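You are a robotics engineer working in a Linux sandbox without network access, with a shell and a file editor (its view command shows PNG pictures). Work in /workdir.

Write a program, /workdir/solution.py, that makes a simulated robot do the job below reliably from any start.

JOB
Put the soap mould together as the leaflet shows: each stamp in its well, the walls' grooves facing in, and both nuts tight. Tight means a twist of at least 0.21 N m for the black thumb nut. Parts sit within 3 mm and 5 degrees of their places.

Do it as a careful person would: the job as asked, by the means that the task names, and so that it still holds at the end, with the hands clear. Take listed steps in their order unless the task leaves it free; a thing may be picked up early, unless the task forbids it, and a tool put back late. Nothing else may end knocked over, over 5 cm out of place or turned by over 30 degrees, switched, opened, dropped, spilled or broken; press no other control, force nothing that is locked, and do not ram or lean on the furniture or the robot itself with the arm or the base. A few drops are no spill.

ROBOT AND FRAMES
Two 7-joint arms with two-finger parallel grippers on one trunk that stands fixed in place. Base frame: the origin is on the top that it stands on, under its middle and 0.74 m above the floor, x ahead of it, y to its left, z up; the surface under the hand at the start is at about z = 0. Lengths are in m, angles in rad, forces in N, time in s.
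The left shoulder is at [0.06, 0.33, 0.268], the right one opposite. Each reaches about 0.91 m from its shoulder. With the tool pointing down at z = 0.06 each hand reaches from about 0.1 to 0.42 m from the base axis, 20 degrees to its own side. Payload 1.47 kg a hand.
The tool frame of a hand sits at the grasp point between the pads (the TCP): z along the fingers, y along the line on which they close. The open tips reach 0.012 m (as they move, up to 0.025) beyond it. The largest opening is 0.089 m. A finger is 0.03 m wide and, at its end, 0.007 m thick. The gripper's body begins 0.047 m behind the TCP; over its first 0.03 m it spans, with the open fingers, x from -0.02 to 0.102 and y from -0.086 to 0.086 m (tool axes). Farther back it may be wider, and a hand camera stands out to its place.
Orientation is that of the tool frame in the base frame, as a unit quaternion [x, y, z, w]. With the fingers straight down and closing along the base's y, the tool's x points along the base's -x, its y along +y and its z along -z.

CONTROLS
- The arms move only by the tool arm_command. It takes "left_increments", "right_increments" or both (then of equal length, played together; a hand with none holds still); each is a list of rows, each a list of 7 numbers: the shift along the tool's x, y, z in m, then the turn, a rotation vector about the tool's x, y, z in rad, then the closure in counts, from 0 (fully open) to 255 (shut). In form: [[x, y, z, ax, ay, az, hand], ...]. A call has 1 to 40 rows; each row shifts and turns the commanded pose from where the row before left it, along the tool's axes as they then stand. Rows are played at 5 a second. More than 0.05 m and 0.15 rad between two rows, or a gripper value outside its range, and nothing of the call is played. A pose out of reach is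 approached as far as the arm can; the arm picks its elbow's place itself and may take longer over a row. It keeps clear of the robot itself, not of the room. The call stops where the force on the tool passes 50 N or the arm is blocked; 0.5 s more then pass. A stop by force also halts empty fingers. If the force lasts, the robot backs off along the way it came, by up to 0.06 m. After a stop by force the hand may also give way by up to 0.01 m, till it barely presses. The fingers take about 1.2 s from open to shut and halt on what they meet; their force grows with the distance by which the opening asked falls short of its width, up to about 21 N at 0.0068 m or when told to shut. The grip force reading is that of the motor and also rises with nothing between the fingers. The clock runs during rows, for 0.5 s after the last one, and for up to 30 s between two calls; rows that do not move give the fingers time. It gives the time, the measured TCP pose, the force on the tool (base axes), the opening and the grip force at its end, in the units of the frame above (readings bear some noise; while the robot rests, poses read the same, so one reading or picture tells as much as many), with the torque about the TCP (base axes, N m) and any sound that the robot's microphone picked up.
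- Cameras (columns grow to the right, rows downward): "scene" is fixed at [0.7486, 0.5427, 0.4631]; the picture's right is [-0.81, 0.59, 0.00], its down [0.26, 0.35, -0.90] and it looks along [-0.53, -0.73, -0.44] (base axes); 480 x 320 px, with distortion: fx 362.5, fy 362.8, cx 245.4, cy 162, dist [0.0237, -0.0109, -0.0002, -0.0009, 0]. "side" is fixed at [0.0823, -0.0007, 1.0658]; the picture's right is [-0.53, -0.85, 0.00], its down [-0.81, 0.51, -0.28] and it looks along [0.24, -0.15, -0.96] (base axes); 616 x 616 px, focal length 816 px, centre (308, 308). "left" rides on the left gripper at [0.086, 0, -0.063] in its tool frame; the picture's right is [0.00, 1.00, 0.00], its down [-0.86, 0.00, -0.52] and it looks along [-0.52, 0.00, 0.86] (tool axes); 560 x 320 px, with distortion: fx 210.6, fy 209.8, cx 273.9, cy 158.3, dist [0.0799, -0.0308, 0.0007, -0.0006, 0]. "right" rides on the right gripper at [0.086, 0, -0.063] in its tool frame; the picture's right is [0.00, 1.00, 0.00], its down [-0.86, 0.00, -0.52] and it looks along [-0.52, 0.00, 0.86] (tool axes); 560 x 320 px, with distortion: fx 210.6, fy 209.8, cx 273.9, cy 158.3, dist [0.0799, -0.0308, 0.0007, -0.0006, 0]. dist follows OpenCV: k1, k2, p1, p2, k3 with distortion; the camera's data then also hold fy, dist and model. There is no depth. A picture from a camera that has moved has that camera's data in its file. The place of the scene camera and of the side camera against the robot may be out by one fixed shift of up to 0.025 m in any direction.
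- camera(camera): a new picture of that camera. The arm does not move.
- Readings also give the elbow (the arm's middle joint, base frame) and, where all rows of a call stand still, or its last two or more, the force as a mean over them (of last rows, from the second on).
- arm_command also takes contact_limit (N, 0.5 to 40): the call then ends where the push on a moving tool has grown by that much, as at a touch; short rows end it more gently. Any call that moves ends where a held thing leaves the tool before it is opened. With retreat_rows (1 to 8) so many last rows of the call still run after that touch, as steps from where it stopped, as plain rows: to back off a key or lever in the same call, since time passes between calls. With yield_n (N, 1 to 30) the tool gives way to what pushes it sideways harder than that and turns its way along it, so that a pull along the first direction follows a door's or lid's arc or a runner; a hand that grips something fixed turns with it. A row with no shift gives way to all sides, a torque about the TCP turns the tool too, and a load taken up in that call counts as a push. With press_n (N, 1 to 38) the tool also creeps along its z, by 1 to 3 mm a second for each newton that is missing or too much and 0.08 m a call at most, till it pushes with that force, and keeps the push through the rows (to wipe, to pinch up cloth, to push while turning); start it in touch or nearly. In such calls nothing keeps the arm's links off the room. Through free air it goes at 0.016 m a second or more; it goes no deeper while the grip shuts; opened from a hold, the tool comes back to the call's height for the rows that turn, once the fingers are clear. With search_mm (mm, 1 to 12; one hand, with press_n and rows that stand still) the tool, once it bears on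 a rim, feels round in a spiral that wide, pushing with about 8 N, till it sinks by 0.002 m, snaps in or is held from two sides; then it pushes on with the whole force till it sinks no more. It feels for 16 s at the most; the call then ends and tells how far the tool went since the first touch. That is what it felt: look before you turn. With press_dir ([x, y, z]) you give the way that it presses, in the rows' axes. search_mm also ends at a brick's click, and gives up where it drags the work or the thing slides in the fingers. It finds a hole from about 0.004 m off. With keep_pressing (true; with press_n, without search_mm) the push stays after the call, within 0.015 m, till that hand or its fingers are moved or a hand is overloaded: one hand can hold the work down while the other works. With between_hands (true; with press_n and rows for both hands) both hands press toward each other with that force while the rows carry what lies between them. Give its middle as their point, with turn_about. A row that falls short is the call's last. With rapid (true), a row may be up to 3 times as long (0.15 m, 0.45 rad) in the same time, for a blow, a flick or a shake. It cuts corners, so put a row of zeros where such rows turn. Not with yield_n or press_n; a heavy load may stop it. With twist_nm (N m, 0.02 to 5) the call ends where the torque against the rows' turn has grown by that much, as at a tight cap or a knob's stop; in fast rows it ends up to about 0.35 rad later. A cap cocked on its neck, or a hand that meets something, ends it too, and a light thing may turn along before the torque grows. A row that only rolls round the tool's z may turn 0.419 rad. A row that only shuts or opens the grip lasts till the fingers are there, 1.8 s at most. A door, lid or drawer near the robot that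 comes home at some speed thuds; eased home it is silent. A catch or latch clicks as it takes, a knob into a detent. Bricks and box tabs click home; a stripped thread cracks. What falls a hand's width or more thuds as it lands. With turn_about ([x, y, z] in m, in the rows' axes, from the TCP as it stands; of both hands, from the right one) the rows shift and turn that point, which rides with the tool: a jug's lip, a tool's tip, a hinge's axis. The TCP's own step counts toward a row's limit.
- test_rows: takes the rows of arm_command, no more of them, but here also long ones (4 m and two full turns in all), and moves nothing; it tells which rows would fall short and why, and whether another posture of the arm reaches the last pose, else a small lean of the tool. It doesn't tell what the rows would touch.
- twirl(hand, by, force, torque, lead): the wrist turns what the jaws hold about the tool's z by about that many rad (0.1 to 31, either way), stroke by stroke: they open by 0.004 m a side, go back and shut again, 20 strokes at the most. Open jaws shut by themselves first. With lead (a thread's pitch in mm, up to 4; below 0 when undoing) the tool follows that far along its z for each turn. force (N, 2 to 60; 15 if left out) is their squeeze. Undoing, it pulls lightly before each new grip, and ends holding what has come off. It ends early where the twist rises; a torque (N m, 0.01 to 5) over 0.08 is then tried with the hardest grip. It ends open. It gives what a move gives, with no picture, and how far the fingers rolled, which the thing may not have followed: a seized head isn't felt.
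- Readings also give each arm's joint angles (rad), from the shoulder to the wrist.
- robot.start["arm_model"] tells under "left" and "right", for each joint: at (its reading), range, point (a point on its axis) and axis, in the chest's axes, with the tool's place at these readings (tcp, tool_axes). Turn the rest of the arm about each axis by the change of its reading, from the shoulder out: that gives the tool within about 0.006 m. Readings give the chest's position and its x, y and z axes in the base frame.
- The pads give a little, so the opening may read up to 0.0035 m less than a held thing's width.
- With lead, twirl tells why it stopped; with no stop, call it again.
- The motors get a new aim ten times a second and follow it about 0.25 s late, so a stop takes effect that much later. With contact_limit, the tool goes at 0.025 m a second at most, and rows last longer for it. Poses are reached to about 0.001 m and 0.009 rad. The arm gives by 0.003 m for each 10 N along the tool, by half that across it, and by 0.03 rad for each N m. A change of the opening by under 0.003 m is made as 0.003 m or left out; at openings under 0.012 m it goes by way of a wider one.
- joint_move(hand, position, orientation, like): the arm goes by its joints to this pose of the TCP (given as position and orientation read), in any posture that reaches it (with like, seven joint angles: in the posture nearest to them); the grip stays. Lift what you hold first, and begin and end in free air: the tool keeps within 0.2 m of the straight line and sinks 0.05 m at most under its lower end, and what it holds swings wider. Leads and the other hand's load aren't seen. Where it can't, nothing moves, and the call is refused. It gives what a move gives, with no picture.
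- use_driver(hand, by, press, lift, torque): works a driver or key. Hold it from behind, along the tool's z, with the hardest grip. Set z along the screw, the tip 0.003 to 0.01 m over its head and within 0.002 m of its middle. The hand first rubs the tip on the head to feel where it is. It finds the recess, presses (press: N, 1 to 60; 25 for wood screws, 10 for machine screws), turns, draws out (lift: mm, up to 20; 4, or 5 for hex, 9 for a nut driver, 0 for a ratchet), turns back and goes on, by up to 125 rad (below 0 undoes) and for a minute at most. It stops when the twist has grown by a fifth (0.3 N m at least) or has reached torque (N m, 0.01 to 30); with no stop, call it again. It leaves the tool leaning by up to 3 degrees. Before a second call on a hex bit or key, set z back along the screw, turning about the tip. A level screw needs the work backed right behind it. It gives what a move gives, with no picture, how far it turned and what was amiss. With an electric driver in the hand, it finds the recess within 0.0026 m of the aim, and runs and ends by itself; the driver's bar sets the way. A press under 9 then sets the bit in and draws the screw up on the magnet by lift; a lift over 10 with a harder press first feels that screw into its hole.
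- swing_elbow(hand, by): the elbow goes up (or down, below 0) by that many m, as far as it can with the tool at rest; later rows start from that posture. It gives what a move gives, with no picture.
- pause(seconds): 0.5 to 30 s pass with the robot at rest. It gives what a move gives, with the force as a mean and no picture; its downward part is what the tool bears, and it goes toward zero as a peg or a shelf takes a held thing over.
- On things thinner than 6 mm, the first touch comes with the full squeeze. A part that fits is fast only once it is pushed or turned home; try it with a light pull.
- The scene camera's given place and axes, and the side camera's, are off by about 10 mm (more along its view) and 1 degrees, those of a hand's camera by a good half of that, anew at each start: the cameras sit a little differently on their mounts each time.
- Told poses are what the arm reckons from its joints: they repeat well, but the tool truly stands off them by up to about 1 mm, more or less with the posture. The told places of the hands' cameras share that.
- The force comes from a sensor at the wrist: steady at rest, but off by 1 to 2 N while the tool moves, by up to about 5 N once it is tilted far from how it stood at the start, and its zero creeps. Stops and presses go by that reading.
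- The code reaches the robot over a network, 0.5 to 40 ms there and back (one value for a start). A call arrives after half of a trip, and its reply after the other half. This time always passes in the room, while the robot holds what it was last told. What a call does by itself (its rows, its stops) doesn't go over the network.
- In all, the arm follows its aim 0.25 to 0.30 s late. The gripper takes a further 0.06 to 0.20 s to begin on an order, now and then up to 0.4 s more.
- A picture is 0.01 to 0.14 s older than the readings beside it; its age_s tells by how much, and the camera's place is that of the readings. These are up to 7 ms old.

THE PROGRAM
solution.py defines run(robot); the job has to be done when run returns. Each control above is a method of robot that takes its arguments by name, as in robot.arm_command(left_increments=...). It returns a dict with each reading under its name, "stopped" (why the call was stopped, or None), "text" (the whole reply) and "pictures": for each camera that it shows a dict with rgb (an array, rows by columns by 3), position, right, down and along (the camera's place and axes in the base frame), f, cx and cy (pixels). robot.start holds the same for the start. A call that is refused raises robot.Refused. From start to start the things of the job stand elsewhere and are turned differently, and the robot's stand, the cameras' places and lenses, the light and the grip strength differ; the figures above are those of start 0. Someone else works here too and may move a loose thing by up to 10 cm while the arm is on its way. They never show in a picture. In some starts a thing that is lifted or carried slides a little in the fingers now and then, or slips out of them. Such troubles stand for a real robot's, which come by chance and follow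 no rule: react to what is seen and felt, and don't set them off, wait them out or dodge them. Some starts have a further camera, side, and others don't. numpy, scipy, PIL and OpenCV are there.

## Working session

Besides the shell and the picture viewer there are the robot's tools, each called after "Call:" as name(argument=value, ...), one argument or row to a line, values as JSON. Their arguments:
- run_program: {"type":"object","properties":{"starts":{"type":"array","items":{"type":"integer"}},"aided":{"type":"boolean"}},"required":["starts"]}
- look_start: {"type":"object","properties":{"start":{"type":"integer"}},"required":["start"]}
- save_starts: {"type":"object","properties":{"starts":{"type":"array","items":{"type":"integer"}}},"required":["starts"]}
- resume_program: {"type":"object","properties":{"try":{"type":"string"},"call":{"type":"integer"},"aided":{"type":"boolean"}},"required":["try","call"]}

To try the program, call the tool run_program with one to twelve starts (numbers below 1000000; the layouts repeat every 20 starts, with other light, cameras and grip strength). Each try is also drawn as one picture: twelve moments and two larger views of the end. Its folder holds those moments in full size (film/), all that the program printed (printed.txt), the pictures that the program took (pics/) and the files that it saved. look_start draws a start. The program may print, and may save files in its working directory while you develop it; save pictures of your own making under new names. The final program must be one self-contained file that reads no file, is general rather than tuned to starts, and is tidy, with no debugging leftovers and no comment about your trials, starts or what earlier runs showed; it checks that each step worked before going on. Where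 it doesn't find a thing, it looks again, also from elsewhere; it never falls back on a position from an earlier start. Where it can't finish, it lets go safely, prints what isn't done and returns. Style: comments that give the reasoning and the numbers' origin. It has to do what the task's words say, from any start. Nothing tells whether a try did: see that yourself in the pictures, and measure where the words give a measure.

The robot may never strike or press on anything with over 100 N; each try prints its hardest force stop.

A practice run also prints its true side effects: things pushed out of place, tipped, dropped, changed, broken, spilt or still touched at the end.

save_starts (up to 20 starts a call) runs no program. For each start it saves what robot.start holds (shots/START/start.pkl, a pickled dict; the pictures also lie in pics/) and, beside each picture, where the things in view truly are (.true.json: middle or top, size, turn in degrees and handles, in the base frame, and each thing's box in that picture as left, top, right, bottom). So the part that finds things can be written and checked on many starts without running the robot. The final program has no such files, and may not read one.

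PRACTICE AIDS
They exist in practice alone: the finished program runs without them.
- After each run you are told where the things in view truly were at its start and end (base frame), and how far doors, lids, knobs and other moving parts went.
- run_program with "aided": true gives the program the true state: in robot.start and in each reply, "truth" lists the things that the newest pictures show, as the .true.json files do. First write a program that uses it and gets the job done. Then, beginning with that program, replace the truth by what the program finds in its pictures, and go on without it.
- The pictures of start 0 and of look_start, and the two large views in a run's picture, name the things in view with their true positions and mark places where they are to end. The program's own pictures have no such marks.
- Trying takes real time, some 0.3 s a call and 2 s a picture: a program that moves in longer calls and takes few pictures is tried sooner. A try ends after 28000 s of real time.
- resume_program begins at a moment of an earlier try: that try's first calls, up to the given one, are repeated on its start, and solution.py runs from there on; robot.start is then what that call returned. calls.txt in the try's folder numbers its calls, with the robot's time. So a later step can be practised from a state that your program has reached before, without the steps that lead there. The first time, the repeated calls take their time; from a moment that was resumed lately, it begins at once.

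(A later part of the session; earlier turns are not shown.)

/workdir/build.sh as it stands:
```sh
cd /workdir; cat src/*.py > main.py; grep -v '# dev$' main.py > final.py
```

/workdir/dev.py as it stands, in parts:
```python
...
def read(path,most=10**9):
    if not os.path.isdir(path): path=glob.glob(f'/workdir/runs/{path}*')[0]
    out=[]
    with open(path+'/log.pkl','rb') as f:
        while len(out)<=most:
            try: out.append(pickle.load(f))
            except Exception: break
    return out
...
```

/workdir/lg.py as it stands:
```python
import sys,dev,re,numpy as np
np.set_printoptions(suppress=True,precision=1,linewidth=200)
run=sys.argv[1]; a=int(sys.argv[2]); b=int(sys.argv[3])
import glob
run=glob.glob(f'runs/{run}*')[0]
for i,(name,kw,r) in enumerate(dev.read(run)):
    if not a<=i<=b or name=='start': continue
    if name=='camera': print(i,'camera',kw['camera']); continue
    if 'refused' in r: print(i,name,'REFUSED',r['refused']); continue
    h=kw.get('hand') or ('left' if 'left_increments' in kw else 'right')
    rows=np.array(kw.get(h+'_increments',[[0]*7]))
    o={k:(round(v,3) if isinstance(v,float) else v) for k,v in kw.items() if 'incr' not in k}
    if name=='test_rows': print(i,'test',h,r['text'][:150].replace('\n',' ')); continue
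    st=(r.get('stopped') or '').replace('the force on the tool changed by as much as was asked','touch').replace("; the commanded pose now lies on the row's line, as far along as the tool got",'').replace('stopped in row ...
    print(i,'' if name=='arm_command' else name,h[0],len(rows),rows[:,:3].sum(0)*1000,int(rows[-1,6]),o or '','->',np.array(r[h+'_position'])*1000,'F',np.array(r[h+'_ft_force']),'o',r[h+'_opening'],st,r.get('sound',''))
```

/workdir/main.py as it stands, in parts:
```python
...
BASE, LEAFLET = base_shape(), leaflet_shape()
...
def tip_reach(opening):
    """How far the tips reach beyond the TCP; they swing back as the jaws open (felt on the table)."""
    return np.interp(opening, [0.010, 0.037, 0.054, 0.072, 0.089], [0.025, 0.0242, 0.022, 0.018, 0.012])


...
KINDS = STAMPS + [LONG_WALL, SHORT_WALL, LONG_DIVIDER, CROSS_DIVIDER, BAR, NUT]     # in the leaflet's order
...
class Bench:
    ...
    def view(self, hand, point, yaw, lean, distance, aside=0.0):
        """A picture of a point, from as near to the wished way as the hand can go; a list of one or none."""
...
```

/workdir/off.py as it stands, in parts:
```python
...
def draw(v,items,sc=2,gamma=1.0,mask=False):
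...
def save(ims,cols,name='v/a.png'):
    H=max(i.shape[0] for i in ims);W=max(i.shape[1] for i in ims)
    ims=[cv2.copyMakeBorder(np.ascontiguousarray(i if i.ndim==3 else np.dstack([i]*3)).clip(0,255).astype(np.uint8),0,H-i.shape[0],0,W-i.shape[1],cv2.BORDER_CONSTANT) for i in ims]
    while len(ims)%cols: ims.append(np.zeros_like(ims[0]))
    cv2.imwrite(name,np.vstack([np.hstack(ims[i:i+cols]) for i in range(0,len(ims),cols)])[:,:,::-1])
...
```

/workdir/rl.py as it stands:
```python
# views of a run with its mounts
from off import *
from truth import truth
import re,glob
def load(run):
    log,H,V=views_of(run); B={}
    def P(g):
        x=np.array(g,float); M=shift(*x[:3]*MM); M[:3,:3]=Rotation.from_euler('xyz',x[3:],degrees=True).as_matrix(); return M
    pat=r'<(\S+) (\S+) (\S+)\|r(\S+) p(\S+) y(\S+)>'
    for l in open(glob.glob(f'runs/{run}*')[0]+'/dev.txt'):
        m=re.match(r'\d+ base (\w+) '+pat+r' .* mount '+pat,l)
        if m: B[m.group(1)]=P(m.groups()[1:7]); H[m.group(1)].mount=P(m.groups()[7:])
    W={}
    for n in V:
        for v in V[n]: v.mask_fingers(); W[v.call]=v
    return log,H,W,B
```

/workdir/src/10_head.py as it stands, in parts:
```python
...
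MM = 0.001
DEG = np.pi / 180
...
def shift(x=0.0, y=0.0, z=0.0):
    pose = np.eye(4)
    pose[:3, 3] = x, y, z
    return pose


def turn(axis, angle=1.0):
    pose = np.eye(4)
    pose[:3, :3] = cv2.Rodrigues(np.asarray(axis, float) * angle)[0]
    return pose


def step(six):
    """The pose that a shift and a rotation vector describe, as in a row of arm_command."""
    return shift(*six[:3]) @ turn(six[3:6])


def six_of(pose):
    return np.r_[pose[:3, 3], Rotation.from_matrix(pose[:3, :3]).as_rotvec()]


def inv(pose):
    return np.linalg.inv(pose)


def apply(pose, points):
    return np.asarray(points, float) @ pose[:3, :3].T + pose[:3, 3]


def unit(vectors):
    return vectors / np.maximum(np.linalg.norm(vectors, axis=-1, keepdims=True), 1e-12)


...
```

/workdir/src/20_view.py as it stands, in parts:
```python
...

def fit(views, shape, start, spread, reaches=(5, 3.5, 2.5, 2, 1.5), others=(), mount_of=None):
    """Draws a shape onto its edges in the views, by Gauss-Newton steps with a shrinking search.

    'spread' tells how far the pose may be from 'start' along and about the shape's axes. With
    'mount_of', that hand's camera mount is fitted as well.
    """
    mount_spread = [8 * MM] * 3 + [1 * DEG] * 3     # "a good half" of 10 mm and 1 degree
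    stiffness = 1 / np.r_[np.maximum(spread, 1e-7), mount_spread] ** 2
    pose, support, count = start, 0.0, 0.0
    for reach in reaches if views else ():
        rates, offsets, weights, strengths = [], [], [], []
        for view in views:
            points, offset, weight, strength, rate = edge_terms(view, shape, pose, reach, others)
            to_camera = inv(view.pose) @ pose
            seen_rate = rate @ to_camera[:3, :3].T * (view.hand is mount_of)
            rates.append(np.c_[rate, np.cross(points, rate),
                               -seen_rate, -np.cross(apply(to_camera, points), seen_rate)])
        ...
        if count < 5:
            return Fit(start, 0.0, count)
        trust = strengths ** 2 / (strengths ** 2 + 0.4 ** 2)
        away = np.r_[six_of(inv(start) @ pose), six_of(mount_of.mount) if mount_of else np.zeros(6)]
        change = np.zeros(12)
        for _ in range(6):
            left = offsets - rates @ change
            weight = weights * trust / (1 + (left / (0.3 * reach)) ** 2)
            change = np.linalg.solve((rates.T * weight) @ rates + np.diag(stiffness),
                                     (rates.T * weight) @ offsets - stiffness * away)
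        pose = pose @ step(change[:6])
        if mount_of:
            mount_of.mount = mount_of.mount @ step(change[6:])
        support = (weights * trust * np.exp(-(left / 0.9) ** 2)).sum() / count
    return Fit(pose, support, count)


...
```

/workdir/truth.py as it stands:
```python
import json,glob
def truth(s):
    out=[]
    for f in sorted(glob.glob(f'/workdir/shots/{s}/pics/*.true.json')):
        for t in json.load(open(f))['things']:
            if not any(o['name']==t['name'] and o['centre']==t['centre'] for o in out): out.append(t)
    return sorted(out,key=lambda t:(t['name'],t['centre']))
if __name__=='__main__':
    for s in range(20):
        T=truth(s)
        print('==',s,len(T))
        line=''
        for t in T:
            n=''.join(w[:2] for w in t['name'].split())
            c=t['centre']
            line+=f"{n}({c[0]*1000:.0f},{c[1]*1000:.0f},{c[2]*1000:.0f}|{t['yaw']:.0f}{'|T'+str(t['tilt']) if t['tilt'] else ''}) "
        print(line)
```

```bash
cd /workdir && export OMP_NUM_THREADS=1 OPENBLAS_NUM_THREADS=1 && python - <<'E'
def sub(f,a,b,n=1):
    s=open(f).read(); assert s.count(a)>=1,(f,a); open(f,'w').write(s.replace(a,b) if n==0 else s.replace(a,b,n))
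f='src/20_view.py'
sub(f,'''def fit(views, shape, start, spread, reaches=(5, 3.5, 2.5, 2, 1.5), others=(), mount_of=None):''','''def fit(views, shape, start, spread, reaches=(5, 3.5, 2.5, 2, 1.5), others=(), mount_of=None, motions=()):''')
sub(f,'''    'spread' tells how far the pose may be from 'start' along and about the shape's axes. With
    'mount_of', that hand's camera mount is fitted as well.
''','''    'spread' tells how far the pose may be from 'start' along and about the shape's axes, and
    'motions' are steps that it may have made besides. With 'mount_of', that hand's camera mount
    is fitted as well.
''')
sub(f,'''    stiffness = 1 / np.r_[np.maximum(spread, 1e-7), mount_spread] ** 2
''','''    variance = np.diag(np.r_[spread, mount_spread] ** 2)
    variance[:6, :6] += sum(np.outer(motion, motion) for motion in motions)
    stiffness = np.linalg.inv(variance)
''')
sub(f,'''rates + np.diag(stiffness),
                                     (rates.T * weight) @ offsets - stiffness * away)''','''rates + stiffness,
                                     (rates.T * weight) @ offsets - stiffness @ away)''')
E
sh build.sh; cat > t8.py <<'E'
from rl import *
import pickle
D=pickle.load(open('v/inhand.pkl','rb')); R={}
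K={k.name:k for k in KINDS}
def slide(kind,pose,width,view):
    to=inv(pose); down=to[:3,:3]@unit(-view.tool[2,:3]*[1,0,1]); axis=to[:3,1]
    pad=apply(to,[0,0,tip_reach(width)-7*MM])
    sink=np.r_[down,0,0,0]; swing=np.r_[np.cross(pad,axis),axis]
    start=view.tool@pose; res=[]
    for s,a in itertools.product((0,3,6,9),(0,-4,4,-8,8)):
        st=start@shift(*pad)@turn(axis,a*DEG)@shift(*-pad)@step(sink*s*MM)
        f=fit([view],kind.shape,st,[0.25*MM]*3+[0.15*DEG]*3,(4,3,2,1.5),motions=[2*MM*sink,3*DEG*swing])
        d=six_of(inv(start)@f.pose); ang=d[3:]@axis
        res.append((f.support,((d-ang*swing)@sink)/MM,ang/DEG,f.count))
    return res
for run,n,name,pose,far in D:
    if run not in R: R[run]=load(run)
    v=R[run][2][n]; res=slide(K[name],pose,v.opening,v); b=max(res,key=lambda r:r[0]*min(r[3]/res[0][3],1))
    print(run[4:],n,name[:9],'*' if not far else ' ','%.2f sink %.1f swing %.1f'%res[0][:3],'| %.2f sink %.1f swing %.1f'%b[:3] if b[0]>res[0][0]+0.02 else '')
E
python t8.py
```

```text
start0 99 lavender  * 0.62 sink 0.2 swing -0.3 
start0 104 lavender    0.52 sink -0.2 swing 0.7 | 0.59 sink -1.2 swing -4.0
start0 106 lavender    0.52 sink 0.3 swing -0.6 
start0 133 lavender  * 0.39 sink -0.3 swing 0.0 | 0.49 sink -1.4 swing 5.2
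start0 138 lavender    0.45 sink 0.7 swing 1.3 | 0.56 sink -1.1 swing -3.4
start0 140 lavender    0.53 sink -0.0 swing 4.6 
start0 145 lavender    0.57 sink 0.2 swing -1.2 
start0 169 pine stam * 0.47 sink 0.3 swing 1.4 | 0.50 sink -0.5 swing 4.5
start0 174 pine stam   0.42 sink -0.0 swing 2.1 | 0.45 sink 10.4 swing -0.9
start0 176 pine stam   0.41 sink -0.4 swing 3.2 | 0.49 sink -0.9 swing 5.2
start0 208 pine stam * 0.52 sink -0.2 swing -1.6 | 0.58 sink -1.6 swing 6.0
start0 213 pine stam   0.43 sink -1.2 swing 3.6 | 0.69 sink -1.5 swing 6.0
start0 215 pine stam   0.54 sink -0.8 swing 3.6 | 0.61 sink -1.0 swing 6.0
start0 241 pine stam * 0.60 sink 0.1 swing 0.2 
start0 246 pine stam   0.53 sink -0.4 swing 1.2 | 0.65 sink -1.7 swing 6.0
start0 248 pine stam   0.59 sink -0.5 swing 1.5 | 0.69 sink -1.1 swing 3.5
start0 274 honey sta * 0.46 sink -0.1 swing 2.6 | 0.67 sink -1.2 swing 9.4
start0 279 honey sta   0.54 sink -0.1 swing 5.7 
start0 281 honey sta   0.66 sink -0.8 swing 5.3 
start0 286 honey sta   0.48 sink 0.2 swing 2.8 | 0.59 sink -1.3 swing 9.0
start0 289 honey sta   0.50 sink 0.2 swing 2.0 | 0.58 sink -1.4 swing 8.9
start0 292 honey sta   0.47 sink 0.1 swing 1.6 | 0.57 sink -1.4 swing 8.7
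start0 295 honey sta   0.55 sink 0.2 swing 1.9 
start0 297 honey sta   0.53 sink 0.1 swing 1.8 
start0 299 honey sta   0.55 sink -0.1 swing 2.3 
start0 304 honey sta   0.57 sink -0.4 swing 4.1 
start0 306 honey sta   0.64 sink -1.0 swing 3.7 
start0 311 honey sta   0.62 sink -0.2 swing 1.9 
start0 315 honey sta   0.48 sink -0.1 swing 3.1 
start0 318 honey sta   0.45 sink -0.2 swing 2.7 
start0 321 honey sta   0.51 sink 0.0 swing 2.5 | 0.53 sink -1.4 swing 8.0
start0 323 honey sta   0.54 sink -0.1 swing 2.0 
start0 325 honey sta   0.48 sink 0.0 swing 1.4 | 0.50 sink 0.1 swing 1.8
start0 330 honey sta   0.62 sink -0.4 swing 4.7 
start0 332 honey sta   0.58 sink -0.9 swing 3.6 | 0.65 sink 12.0 swing 5.8
start0 359 honey sta * 0.44 sink -0.4 swing 5.6 | 0.62 sink -1.0 swing 11.3
start0 364 honey sta   0.40 sink -0.0 swing 4.3 | 0.62 sink -1.3 swing 8.7
start0 366 honey sta   0.45 sink 0.3 swing 3.3 | 0.49 sink -0.8 swing 7.2
start0 393 long wall * 0.88 sink -0.2 swing 0.1 
start0 398 long wall   0.82 sink -0.2 swing 0.2 
start0 400 long wall   0.79 sink -0.3 swing 0.3 
start0 427 long wall * 0.77 sink -0.1 swing 0.0 
start0 447 long wall * 0.79 sink -0.1 swing 0.2 
start0 452 long wall   0.71 sink -0.4 swing 0.5 
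start0 454 long wall   0.70 sink -0.5 swing 0.5 
start0 459 long wall   0.70 sink -0.2 swing -0.2 
start0 462 long wall   0.65 sink -0.3 swing -0.2 | 0.70 sink -1.1 swing 0.9
start0 465 long wall   0.74 sink -2.2 swing -5.6 | 0.76 sink -2.1 swing -6.4
start0 468 long wall   0.57 sink -0.7 swing -3.1 | 0.73 sink -1.8 swing -12.2
start0 471 long wall   0.50 sink -0.1 swing -4.4 | 0.65 sink -0.7 swing -11.9
start0 497 short wal * 0.85 sink -0.0 swing 0.2 
start0 517 short wal * 0.85 sink 0.1 swing 0.2 
start0 522 short wal   0.78 sink 0.0 swing 0.5 
start0 524 short wal   0.79 sink 0.1 swing 0.4 
start0 530 short wal   0.54 sink -2.0 swing -0.7 | 0.69 sink -2.0 swing 9.0
start0 555 short wal * 0.82 sink 0.0 swing 0.3 
start0 562 short wal   0.73 sink 0.1 swing 0.1 
start0 564 short wal   0.74 sink 0.1 swing 0.1 
start0 591 long divi * 0.78 sink 0.4 swing -0.0 
start0 596 long divi   0.58 sink -0.5 swing -0.5 | 0.74 sink 5.9 swing 2.8
start0 598 long divi   0.59 sink 0.1 swing 0.1 | 0.72 sink 5.5 swing 2.6
start0 630 cross div * 0.65 sink 0.8 swing 1.0 | 0.74 sink 2.5 swing 3.7
start0 635 cross div   0.84 sink -1.3 swing -0.3 
start0 637 cross div   0.84 sink -1.3 swing -0.4 
start0 642 cross div   0.73 sink -1.5 swing -0.8 
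start0 645 cross div   0.68 sink -1.3 swing -0.3 
start0 648 cross div   0.78 sink -1.7 swing -0.1 
start0 651 cross div   0.73 sink -1.8 swing -0.4 
start0 676 cross div * 0.71 sink 0.2 swing -0.5 
start0 681 cross div   0.81 sink -0.2 swing -0.3 
start0 683 cross div   0.80 sink -0.3 swing -0.5 
start0 715 clamp bar * 0.81 sink -0.0 swing -0.1 
start0 720 clamp bar   0.85 sink 1.0 swing 1.1 
start0 722 clamp bar   0.80 sink 0.9 swing 1.2 
start0 755 thumb nut * 0.57 sink -0.5 swing 0.4 
start0 760 thumb nut   0.46 sink -0.0 swing 0.7 | 0.49 sink -0.3 swing 2.9
start0 762 thumb nut   0.44 sink -0.1 swing 0.8 
start0 884 thumb nut * 0.46 sink -0.2 swing 2.4 | 0.53 sink -0.8 swing 9.0
start0 889 thumb nut   0.38 sink 0.4 swing -0.1 | 0.50 sink -0.8 swing 9.5
start0 891 thumb nut   0.39 sink 0.0 swing 2.1 | 0.48 sink -0.6 swing 7.9
start21 98 lavender  * 0.40 sink -0.3 swing 2.9 | 0.54 sink -0.9 swing 9.2
start21 103 lavender    0.65 sink -1.5 swing 4.2 | 0.68 sink -1.5 swing 4.8
start21 105 lavender    0.43 sink -0.6 swing 1.3 | 0.59 sink -1.6 swing 5.2
start21 110 lavender    0.33 sink -0.7 swing 1.5 | 0.39 sink -0.8 swing 8.8
start21 113 lavender    0.38 sink -0.0 swing 0.9 | 0.40 sink 2.3 swing -5.8
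start21 116 lavender    0.31 sink 0.5 swing 1.2 | 0.38 sink -1.4 swing 6.8
start21 119 lavender    0.32 sink -0.8 swing -0.9 | 0.44 sink 4.9 swing -4.7
start21 122 lavender    0.44 sink 1.1 swing 3.0 
start21 125 lavender    0.46 sink 0.3 swing 2.3 
start21 130 lavender    0.56 sink -1.1 swing 5.9 | 0.61 sink -1.3 swing 7.3
start21 132 lavender    0.46 sink -0.0 swing 3.0 | 0.53 sink -0.9 swing 5.9
start21 137 lavender    0.34 sink 0.6 swing 0.5 
start21 140 lavender    0.47 sink 1.2 swing 1.2 
start27 94 lavender  * 0.72 sink -0.2 swing -1.7 | 0.74 sink -1.6 swing 7.5
start27 99 lavender    0.80 sink -0.4 swing 0.2 
start27 101 lavender    0.74 sink -0.4 swing 0.0 | 0.79 sink -1.1 swing 2.9
start27 106 lavender    0.55 sink -0.6 swing 1.2 
start27 109 lavender    0.52 sink -0.4 swing 0.4 
start27 112 lavender    0.56 sink -0.5 swing 0.8 
start27 115 lavender    0.52 sink -0.5 swing 0.3 
start27 139 lavender  * 0.53 sink 0.2 swing -0.5 | 0.58 sink -0.5 swing 4.0
start27 144 lavender    0.75 sink 2.3 swing 4.9 | 0.81 sink 4.3 swing -0.9
start27 146 lavender    0.64 sink 2.3 swing 5.0 | 0.72 sink 4.6 swing -2.0
start27 150 lavender    0.81 sink 3.4 swing 2.1 | 0.85 sink 3.3 swing 2.0
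start27 154 lavender    0.71 sink 2.3 swing 6.6 
```

```bash
cd /workdir && export OMP_NUM_THREADS=1 OPENBLAS_NUM_THREADS=1 && cat > t9.py <<'E'
from rl import *
import pickle
D=pickle.load(open('v/inhand.pkl','rb')); K={k.name:k for k in KINDS}
log,H,W,B=load('019_start0'); ims=[]
for run,n,name,pose,far in D:
    if run=='019_start0' and n in (454,522,596,630,635,720):
        v=W[n]; ims.append(draw(v,[(K[name].shape,v.tool@pose)],3,0.7,True)[:,690:960])
save(ims,6)
v=W[522]; save([draw(v,[(BASE,B['left'])],3,0.7)],1,'v/b.png')
E
python t9.py
```

```text
(no output)
```

View /workdir/v/a.png

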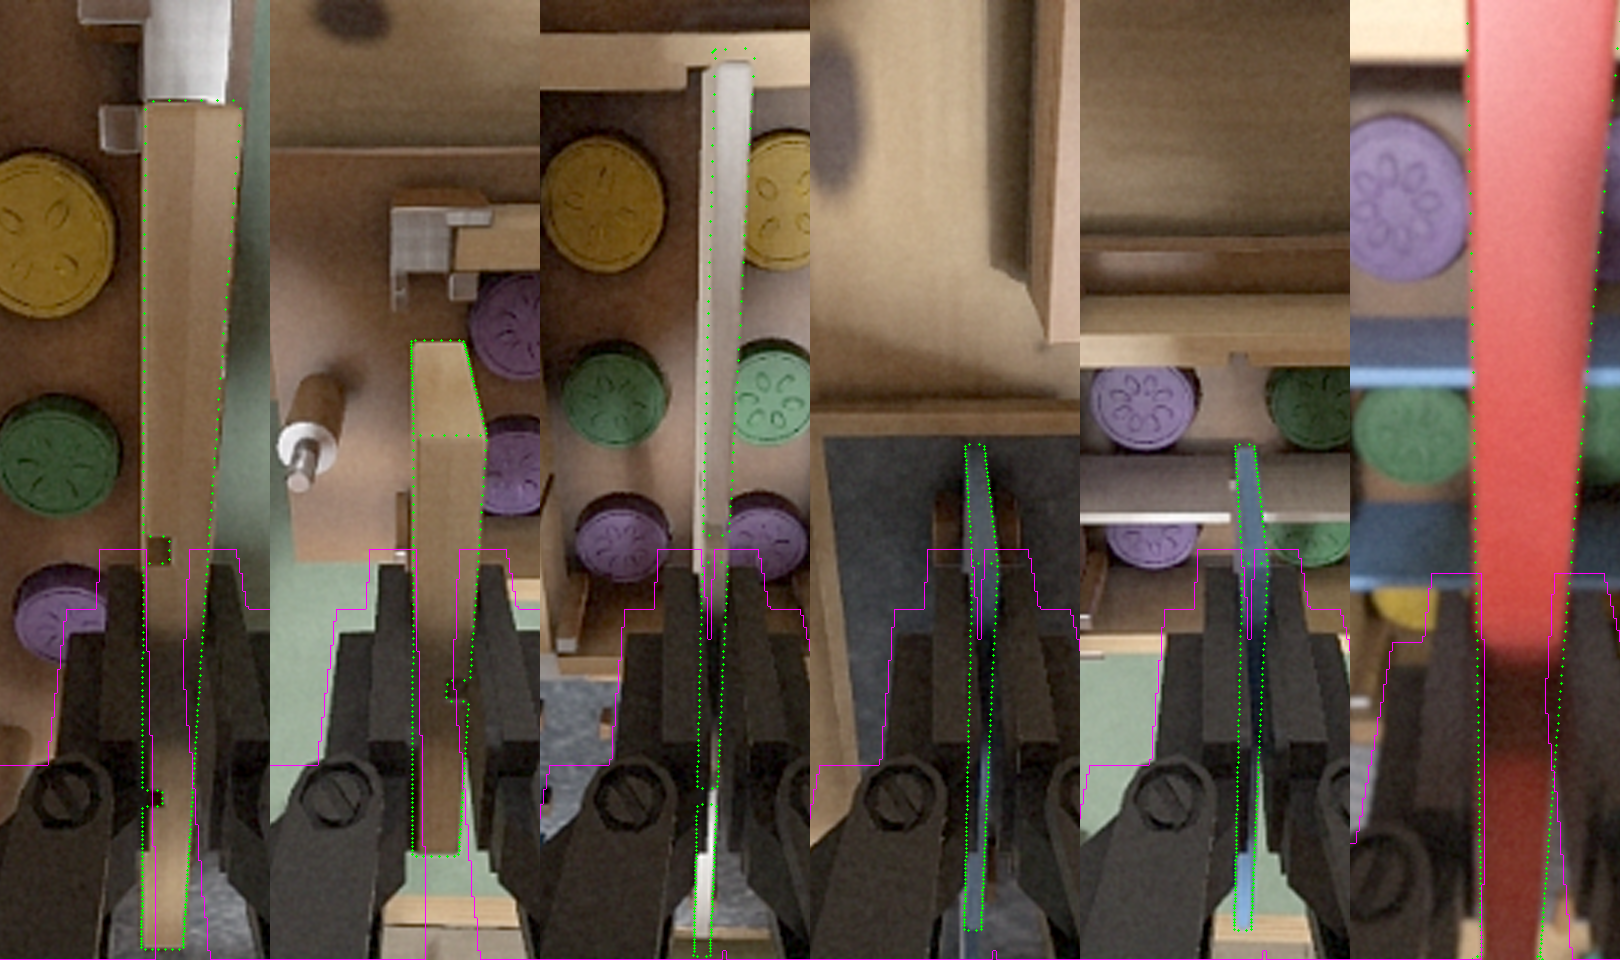

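View /workdir/v/b.png

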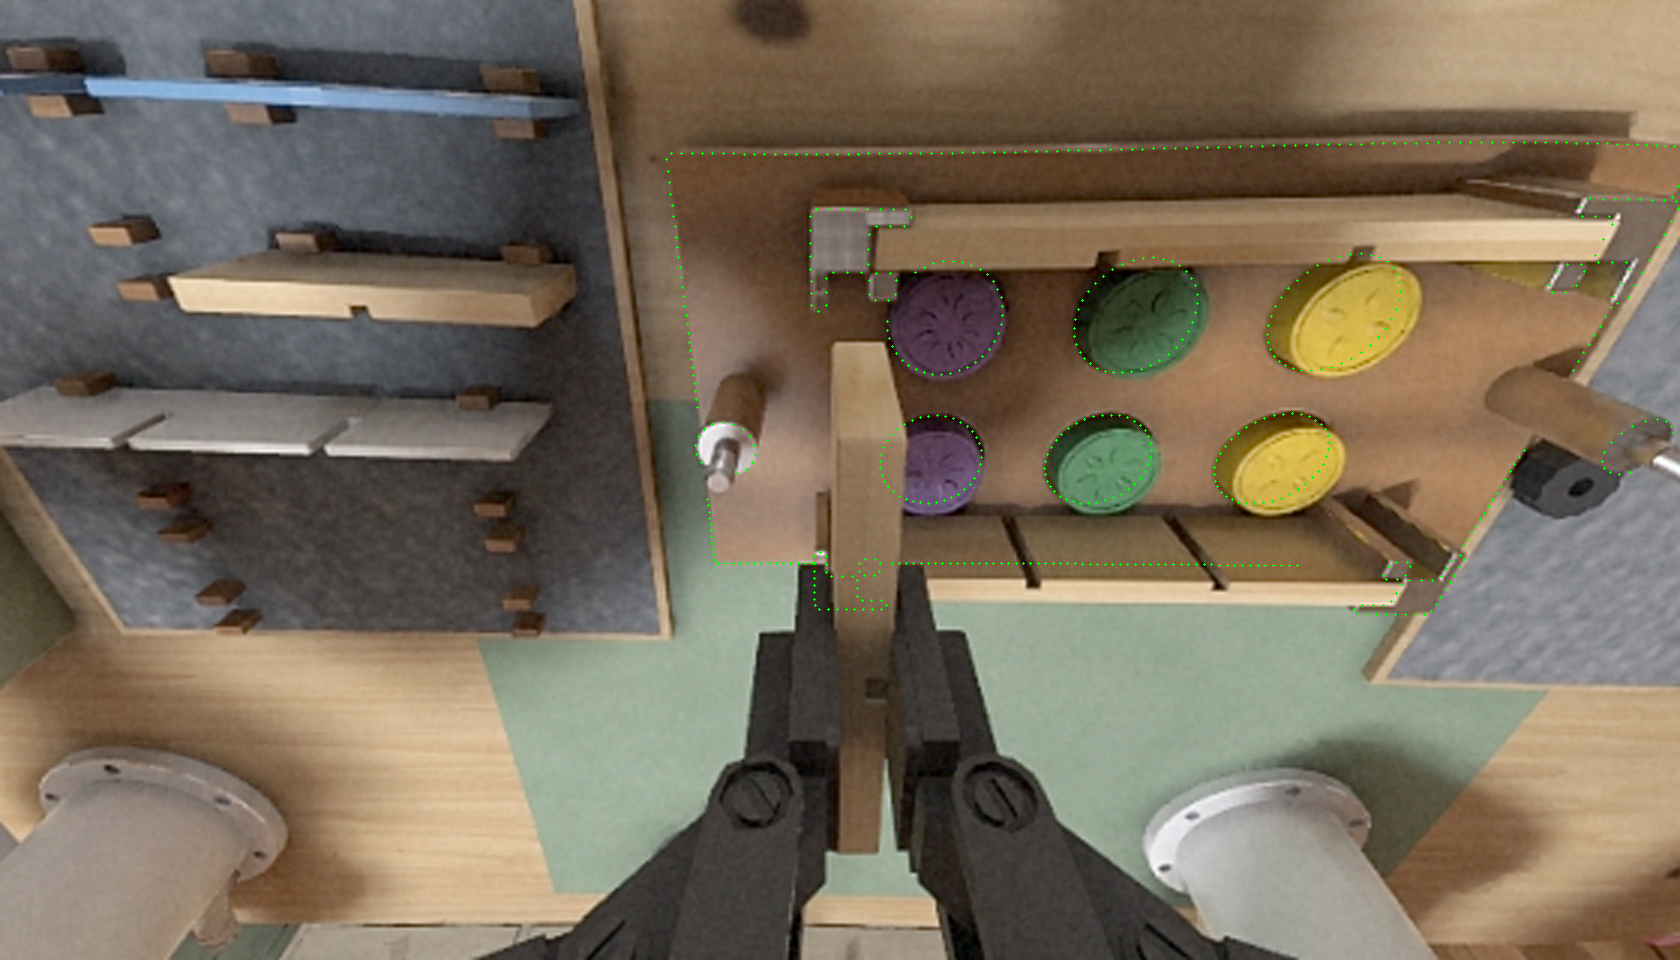

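```bash
cd /workdir && sed -i "s/'F',np.array(r\[h+'_ft_force'\]),/'F',np.array(r[h+'_ft_force']),*(('M',np.array(r[h+'_mean force'])) if h+'_mean force' in r else ()),'T',np.array(r[h+'_wrist_torque'])*100,/" lg.py && for r in "401 405" "455 464" "525 533" "565 569" "638 654"; do python lg.py 019_start0 $r | grep -v camera | cut -c1-190; echo; done
```

```text
401  l 5 [-0. -0.  9.] 255 {'contact_limit': 2} -> [ 424.7 -153.3  120.5] F [-0.1  0.1 -0.6] M [-0.1 -0.3 -0.7] T [-2. -1.  2.] o 0.0101  
402  l 9 [-0. -0.  7.] 255 {'contact_limit': 1.5} -> [ 424.7 -153.6  114.4] F [-0.3 -0.3 -0.5] T [ 3. -5.  3.] o 0.0101 R8 (left): touch 
403  l 19 [-0.  -0.   1.8] 255  -> [ 424.5 -153.7  112.7] F [-0.3  0.1 -0.6] M [-0.4  0.6 -0.5] T [ 9. -2.  2.] o 0.0101  
404  l 14 [-0.1 -0.  29.9] 255 {'contact_limit': 5} -> [ 424.4 -153.5   83.1] F [-0.1 -0.3 -0.4] M [-0.1 -0.2 -0.6] T [ 3. -2.  3.] o 0.0101  
405  l 9 [-0. -0.  7.] 255 {'contact_limit': 5} -> [ 424.4 -153.5   79.2] F [-0.9  0.3  2. ] T [28.  2.  7.] o 0.0101 R8 (left): touch 

455  l 7 [-3.   0.5 12.2] 255 {'contact_limit': 2} -> [ 309.7 -155.7  118.1] F [ 0.2 -0.4 -0.7] M [-0.1 -0.2 -0.7] T [5. 3. 3.] o 0.0101  
456  l 9 [0.1 0.  7. ] 255 {'contact_limit': 1.5} -> [ 310.3 -155.7  116.2] F [-0.1 -0.1 -0.6] T [ 1. -5.  4.] o 0.0101 R5 (left): touch 
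457  l 19 [0.  0.  1.8] 255  -> [ 309.8 -155.3  114.8] F [ 1.1 -0.6  0.1] M [ 0.7 -0.8 -0. ] T [ 6. -8.  9.] o 0.0101  
458  l 6 [0.1 0.  3.4] 255 {'contact_limit': 1.5} -> [ 309.9 -155.4  114.6] F [ 0.2 -0.5  0.3] T [12. -9. 10.] o 0.0101 R2 (left): touch 
460  l 19 [0.  0.  1.8] 255  -> [ 310.3 -155.8  113.6] F [ 0.2 -2.8  0.2] M [ 0.3 -2.4  0.2] T [ 3. -3.  2.] o 0.0101  
461  l 4 [0.  0.  1.6] 255 {'contact_limit': 1.5} -> [ 310.2 -155.9  113.4] F [ 0.3 -1.2  0.1] T [ 1. -5.  1.] o 0.0101 R3 (left): touch 
463  l 19 [0.  0.  1.8] 255  -> [ 310.2 -156.6  112.7] F [ 0.7 -3.  -0.1] M [ 0.5 -3.   0.2] T [-1. -4.  9.] o 0.0101  
464  l 15 [ 0.6  0.  30.8] 255 {'contact_limit': 5} -> [ 310.4 -155.8  101.7] F [ 0.5 -0.2 -0.8] T [ 5. -1.  7.] o 0.0101 R7 (left): touch 

525  l 5 [0. 0. 9.] 255 {'contact_limit': 2} -> [364.7 -59.  120. ] F [-0.4 -0.5 -0.4] M [-0.3 -0.3 -0.4] T [ 6. -6.  3.] o 0.0101  
526  l 9 [0. 0. 7.] 255 {'contact_limit': 1.5} -> [364.6 -59.5 115.4] F [-0.6 -0.2  0. ] T [ 0. -8.  3.] o 0.0101 R6 (left): touch 
527  l 19 [0.  0.  1.8] 255  -> [363.8 -59.6 114.3] F [-4.2  0.3  3.7] M [-4.2  0.4  3.7] T [ 4. -7.  5.] o 0.0101  
528  l 3 [0.  0.  0.6] 255 {'contact_limit': 1.5} -> [363.8 -59.6 114.3] F [-4.1  0.2  3.5] M [-4.2  0.4  3.7] T [ 5. -7.  5.] o 0.0101  
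529  l 15 [ 0.1  0.  31. ] 255 {'contact_limit': 5} -> [362.1 -59.2 106.3] F [-3.7  0.7  2.2] T [ 2. -2.  6.] o 0.0101 R6 (left): touch 
531  l 19 [3.7 0.  1.9] 255  -> [368.  -59.5 104.1] F [-0.6 -0.2 -0.7] M [-0.9  0.  -0.7] T [4. 0. 3.] o 0.0101  
532  l 12 [ 3.6 -0.  23.8] 255 {'contact_limit': 5} -> [368.1 -59.5  80. ] F [-2.7  0.5  0.3] M [-2.8  0.3  0.5] T [ 1. -4.  7.] o 0.0101  
533  l 9 [ 1.  -0.   6.9] 255 {'contact_limit': 5} -> [367.9 -59.3  77.4] F [-1.6 -0.1  0.3] T [ 3. -6.  4.] o 0.0101 R7 (left): touch 

565  l 5 [0. 0. 9.] 255 {'contact_limit': 2} -> [ 371.3 -251.7  121.3] F [-0.4 -0.4 -0.3] M [-0.2 -0.4 -0.4] T [ 5. -8.  3.] o 0.0101  
566  l 9 [0. 0. 7.] 255 {'contact_limit': 1.5} -> [ 371.1 -251.8  115.4] F [-0.7 -0.2  0. ] T [  3. -10.   3.] o 0.0101 R8 (left): touch 
567  l 19 [0.  0.  1.8] 255  -> [ 371.  -251.8  113.2] F [-0.6  0.4 -0.4] M [-0.7  0.2 -0.3] T [ 5. -4.  6.] o 0.0101  
568  l 15 [ 0.1  0.  30.6] 255 {'contact_limit': 5} -> [ 371.1 -251.6   81.7] F [-0.4 -0.3 -0.4] M [-0.3 -0.2 -0.4] T [ 6. -5.  4.] o 0.0101  
569  l 9 [0. 0. 7.] 255 {'contact_limit': 5} -> [ 371.1 -251.6   81.4] F [-0.4  0.  -0.4] T [ 6. -5.  5.] o 0.0101 R3 (left): touch 

638  l 6 [ 1.3 -0.2  9.3] 255 {'contact_limit': 2} -> [ 395.2 -122.8  122.9] F [-0.2 -0.3  0. ] M [-0.3 -0.3 -0.1] T [ 2. -6.  2.] o 0.0039  
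639  l 9 [-0.3 -0.   7. ] 255 {'contact_limit': 1.5} -> [ 395.3 -123.5  118.7] F [-0.3 -0.4  0.5] T [ 1. -7.  1.] o 0.0039 R7 (left): touch 
640  l 19 [-0.1 -0.   1.8] 255  -> [ 394.8 -123.9  118.6] F [ 0.2 -0.3  3.5] M [-0.4 -0.4  3.7] T [  3. -18.   1.] o 0.0039  
641  l 4 [-0.  -0.   1.2] 255 {'contact_limit': 1.5} -> [ 394.8 -123.8  118.5] F [-0.3  0.   0.5] T [-1. -9.  2.] o 0.0039 R3 (left): touch 
643  l 19 [-0.1 -0.   1.8] 255  -> [ 395.7 -124.2  118.6] F [-0.6 -1.   3.5] M [-0.5 -1.   3.5] T [ -4. -19.  -1.] o 0.0039  
644  l 15 [-1.2 -0.  32.4] 255 {'contact_limit': 5} -> [ 395.5 -124.3  118.4] F [-0.6  0.1  0.9] T [ 1. -8.  2.] o 0.0039 R3 (left): touch 
646  l 19 [-0.1 -0.   1.8] 255  -> [ 394.1 -124.8  117.5] F [-4.7 -0.1  3. ] M [-4.6  0.1  2.9] T [9. 2. 4.] o 0.0039  
647  l 15 [-1.2 -0.  30.6] 255 {'contact_limit': 5} -> [ 394.2 -124.3  117.7] F [-2.1 -0.2  1.3] T [ 3. -1.  2.] o 0.0039 R3 (left): touch 
649  l 19 [-0.1 -0.   1.8] 255  -> [ 393.1 -124.7  116.7] F [-3.9  0.6  3.3] M [-4.4  0.1  3. ] T [1. 5. 0.] o 0.0039  
650  l 14 [-1.1 -0.  28.8] 255 {'contact_limit': 5} -> [ 393.1 -124.3  116.7] F [-3.7  0.6  2.4] T [7. 6. 4.] o 0.0039 R3 (left): touch 
652  l 19 [-0.1 -0.   1.8] 255  -> [ 393.3 -124.   113.8] F [-3.2 -1.   0.3] M [-3.5 -1.   0.2] T [-1.  8.  0.] o 0.0039  
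653  l 13 [-1. -0. 27.] 255 {'contact_limit': 5} -> [ 393.2 -123.6   86.9] F [-3.  -0.5  0.6] M [-3.5 -0.6  0.6] T [-1. 11.  2.] o 0.0039  
654  l 9 [-0.3 -0.   7. ] 255 {'contact_limit': 5} -> [ 393.9 -123.9   80.9] F [-4.   0.   3.8] M [-4.3  0.2  4.1] T [ 6. 34. -1.] o 0.0039  
```

```bash
cd /workdir && ls && wc -l src/* && cat build.sh
```

```text
__pycache__
a.txt
an.py
b.txt
ba0.py
ba1.py
build.sh
cal0_left.npy
dev.py
ds.py
exp1.py
final.py
geo.py
geo0.pkl
he.py
lg.py
lib0.py
main.py
mont.py
mount0.pkl
off.py
orth0.py
orth1.py
pics
replay.txt
rl.py
runs
shots
solution.py
src
start0
survey_exp.py
t1.py
t2.py
t3.py
t4.py
t5.py
t6.py
t7.py
t8.py
t9.py
tri.py
truth.py
v
vlib.py
   73 src/10_head.py
  166 src/15_shapes.py
  114 src/16_parts.py
  199 src/20_view.py
  199 src/30_find.py
  267 src/50_hand.py
  159 src/55_grips.py
  568 src/60_job.py
 1745 total
cd /workdir; cat src/*.py > main.py; grep -v '# dev$' main.py > final.py
```

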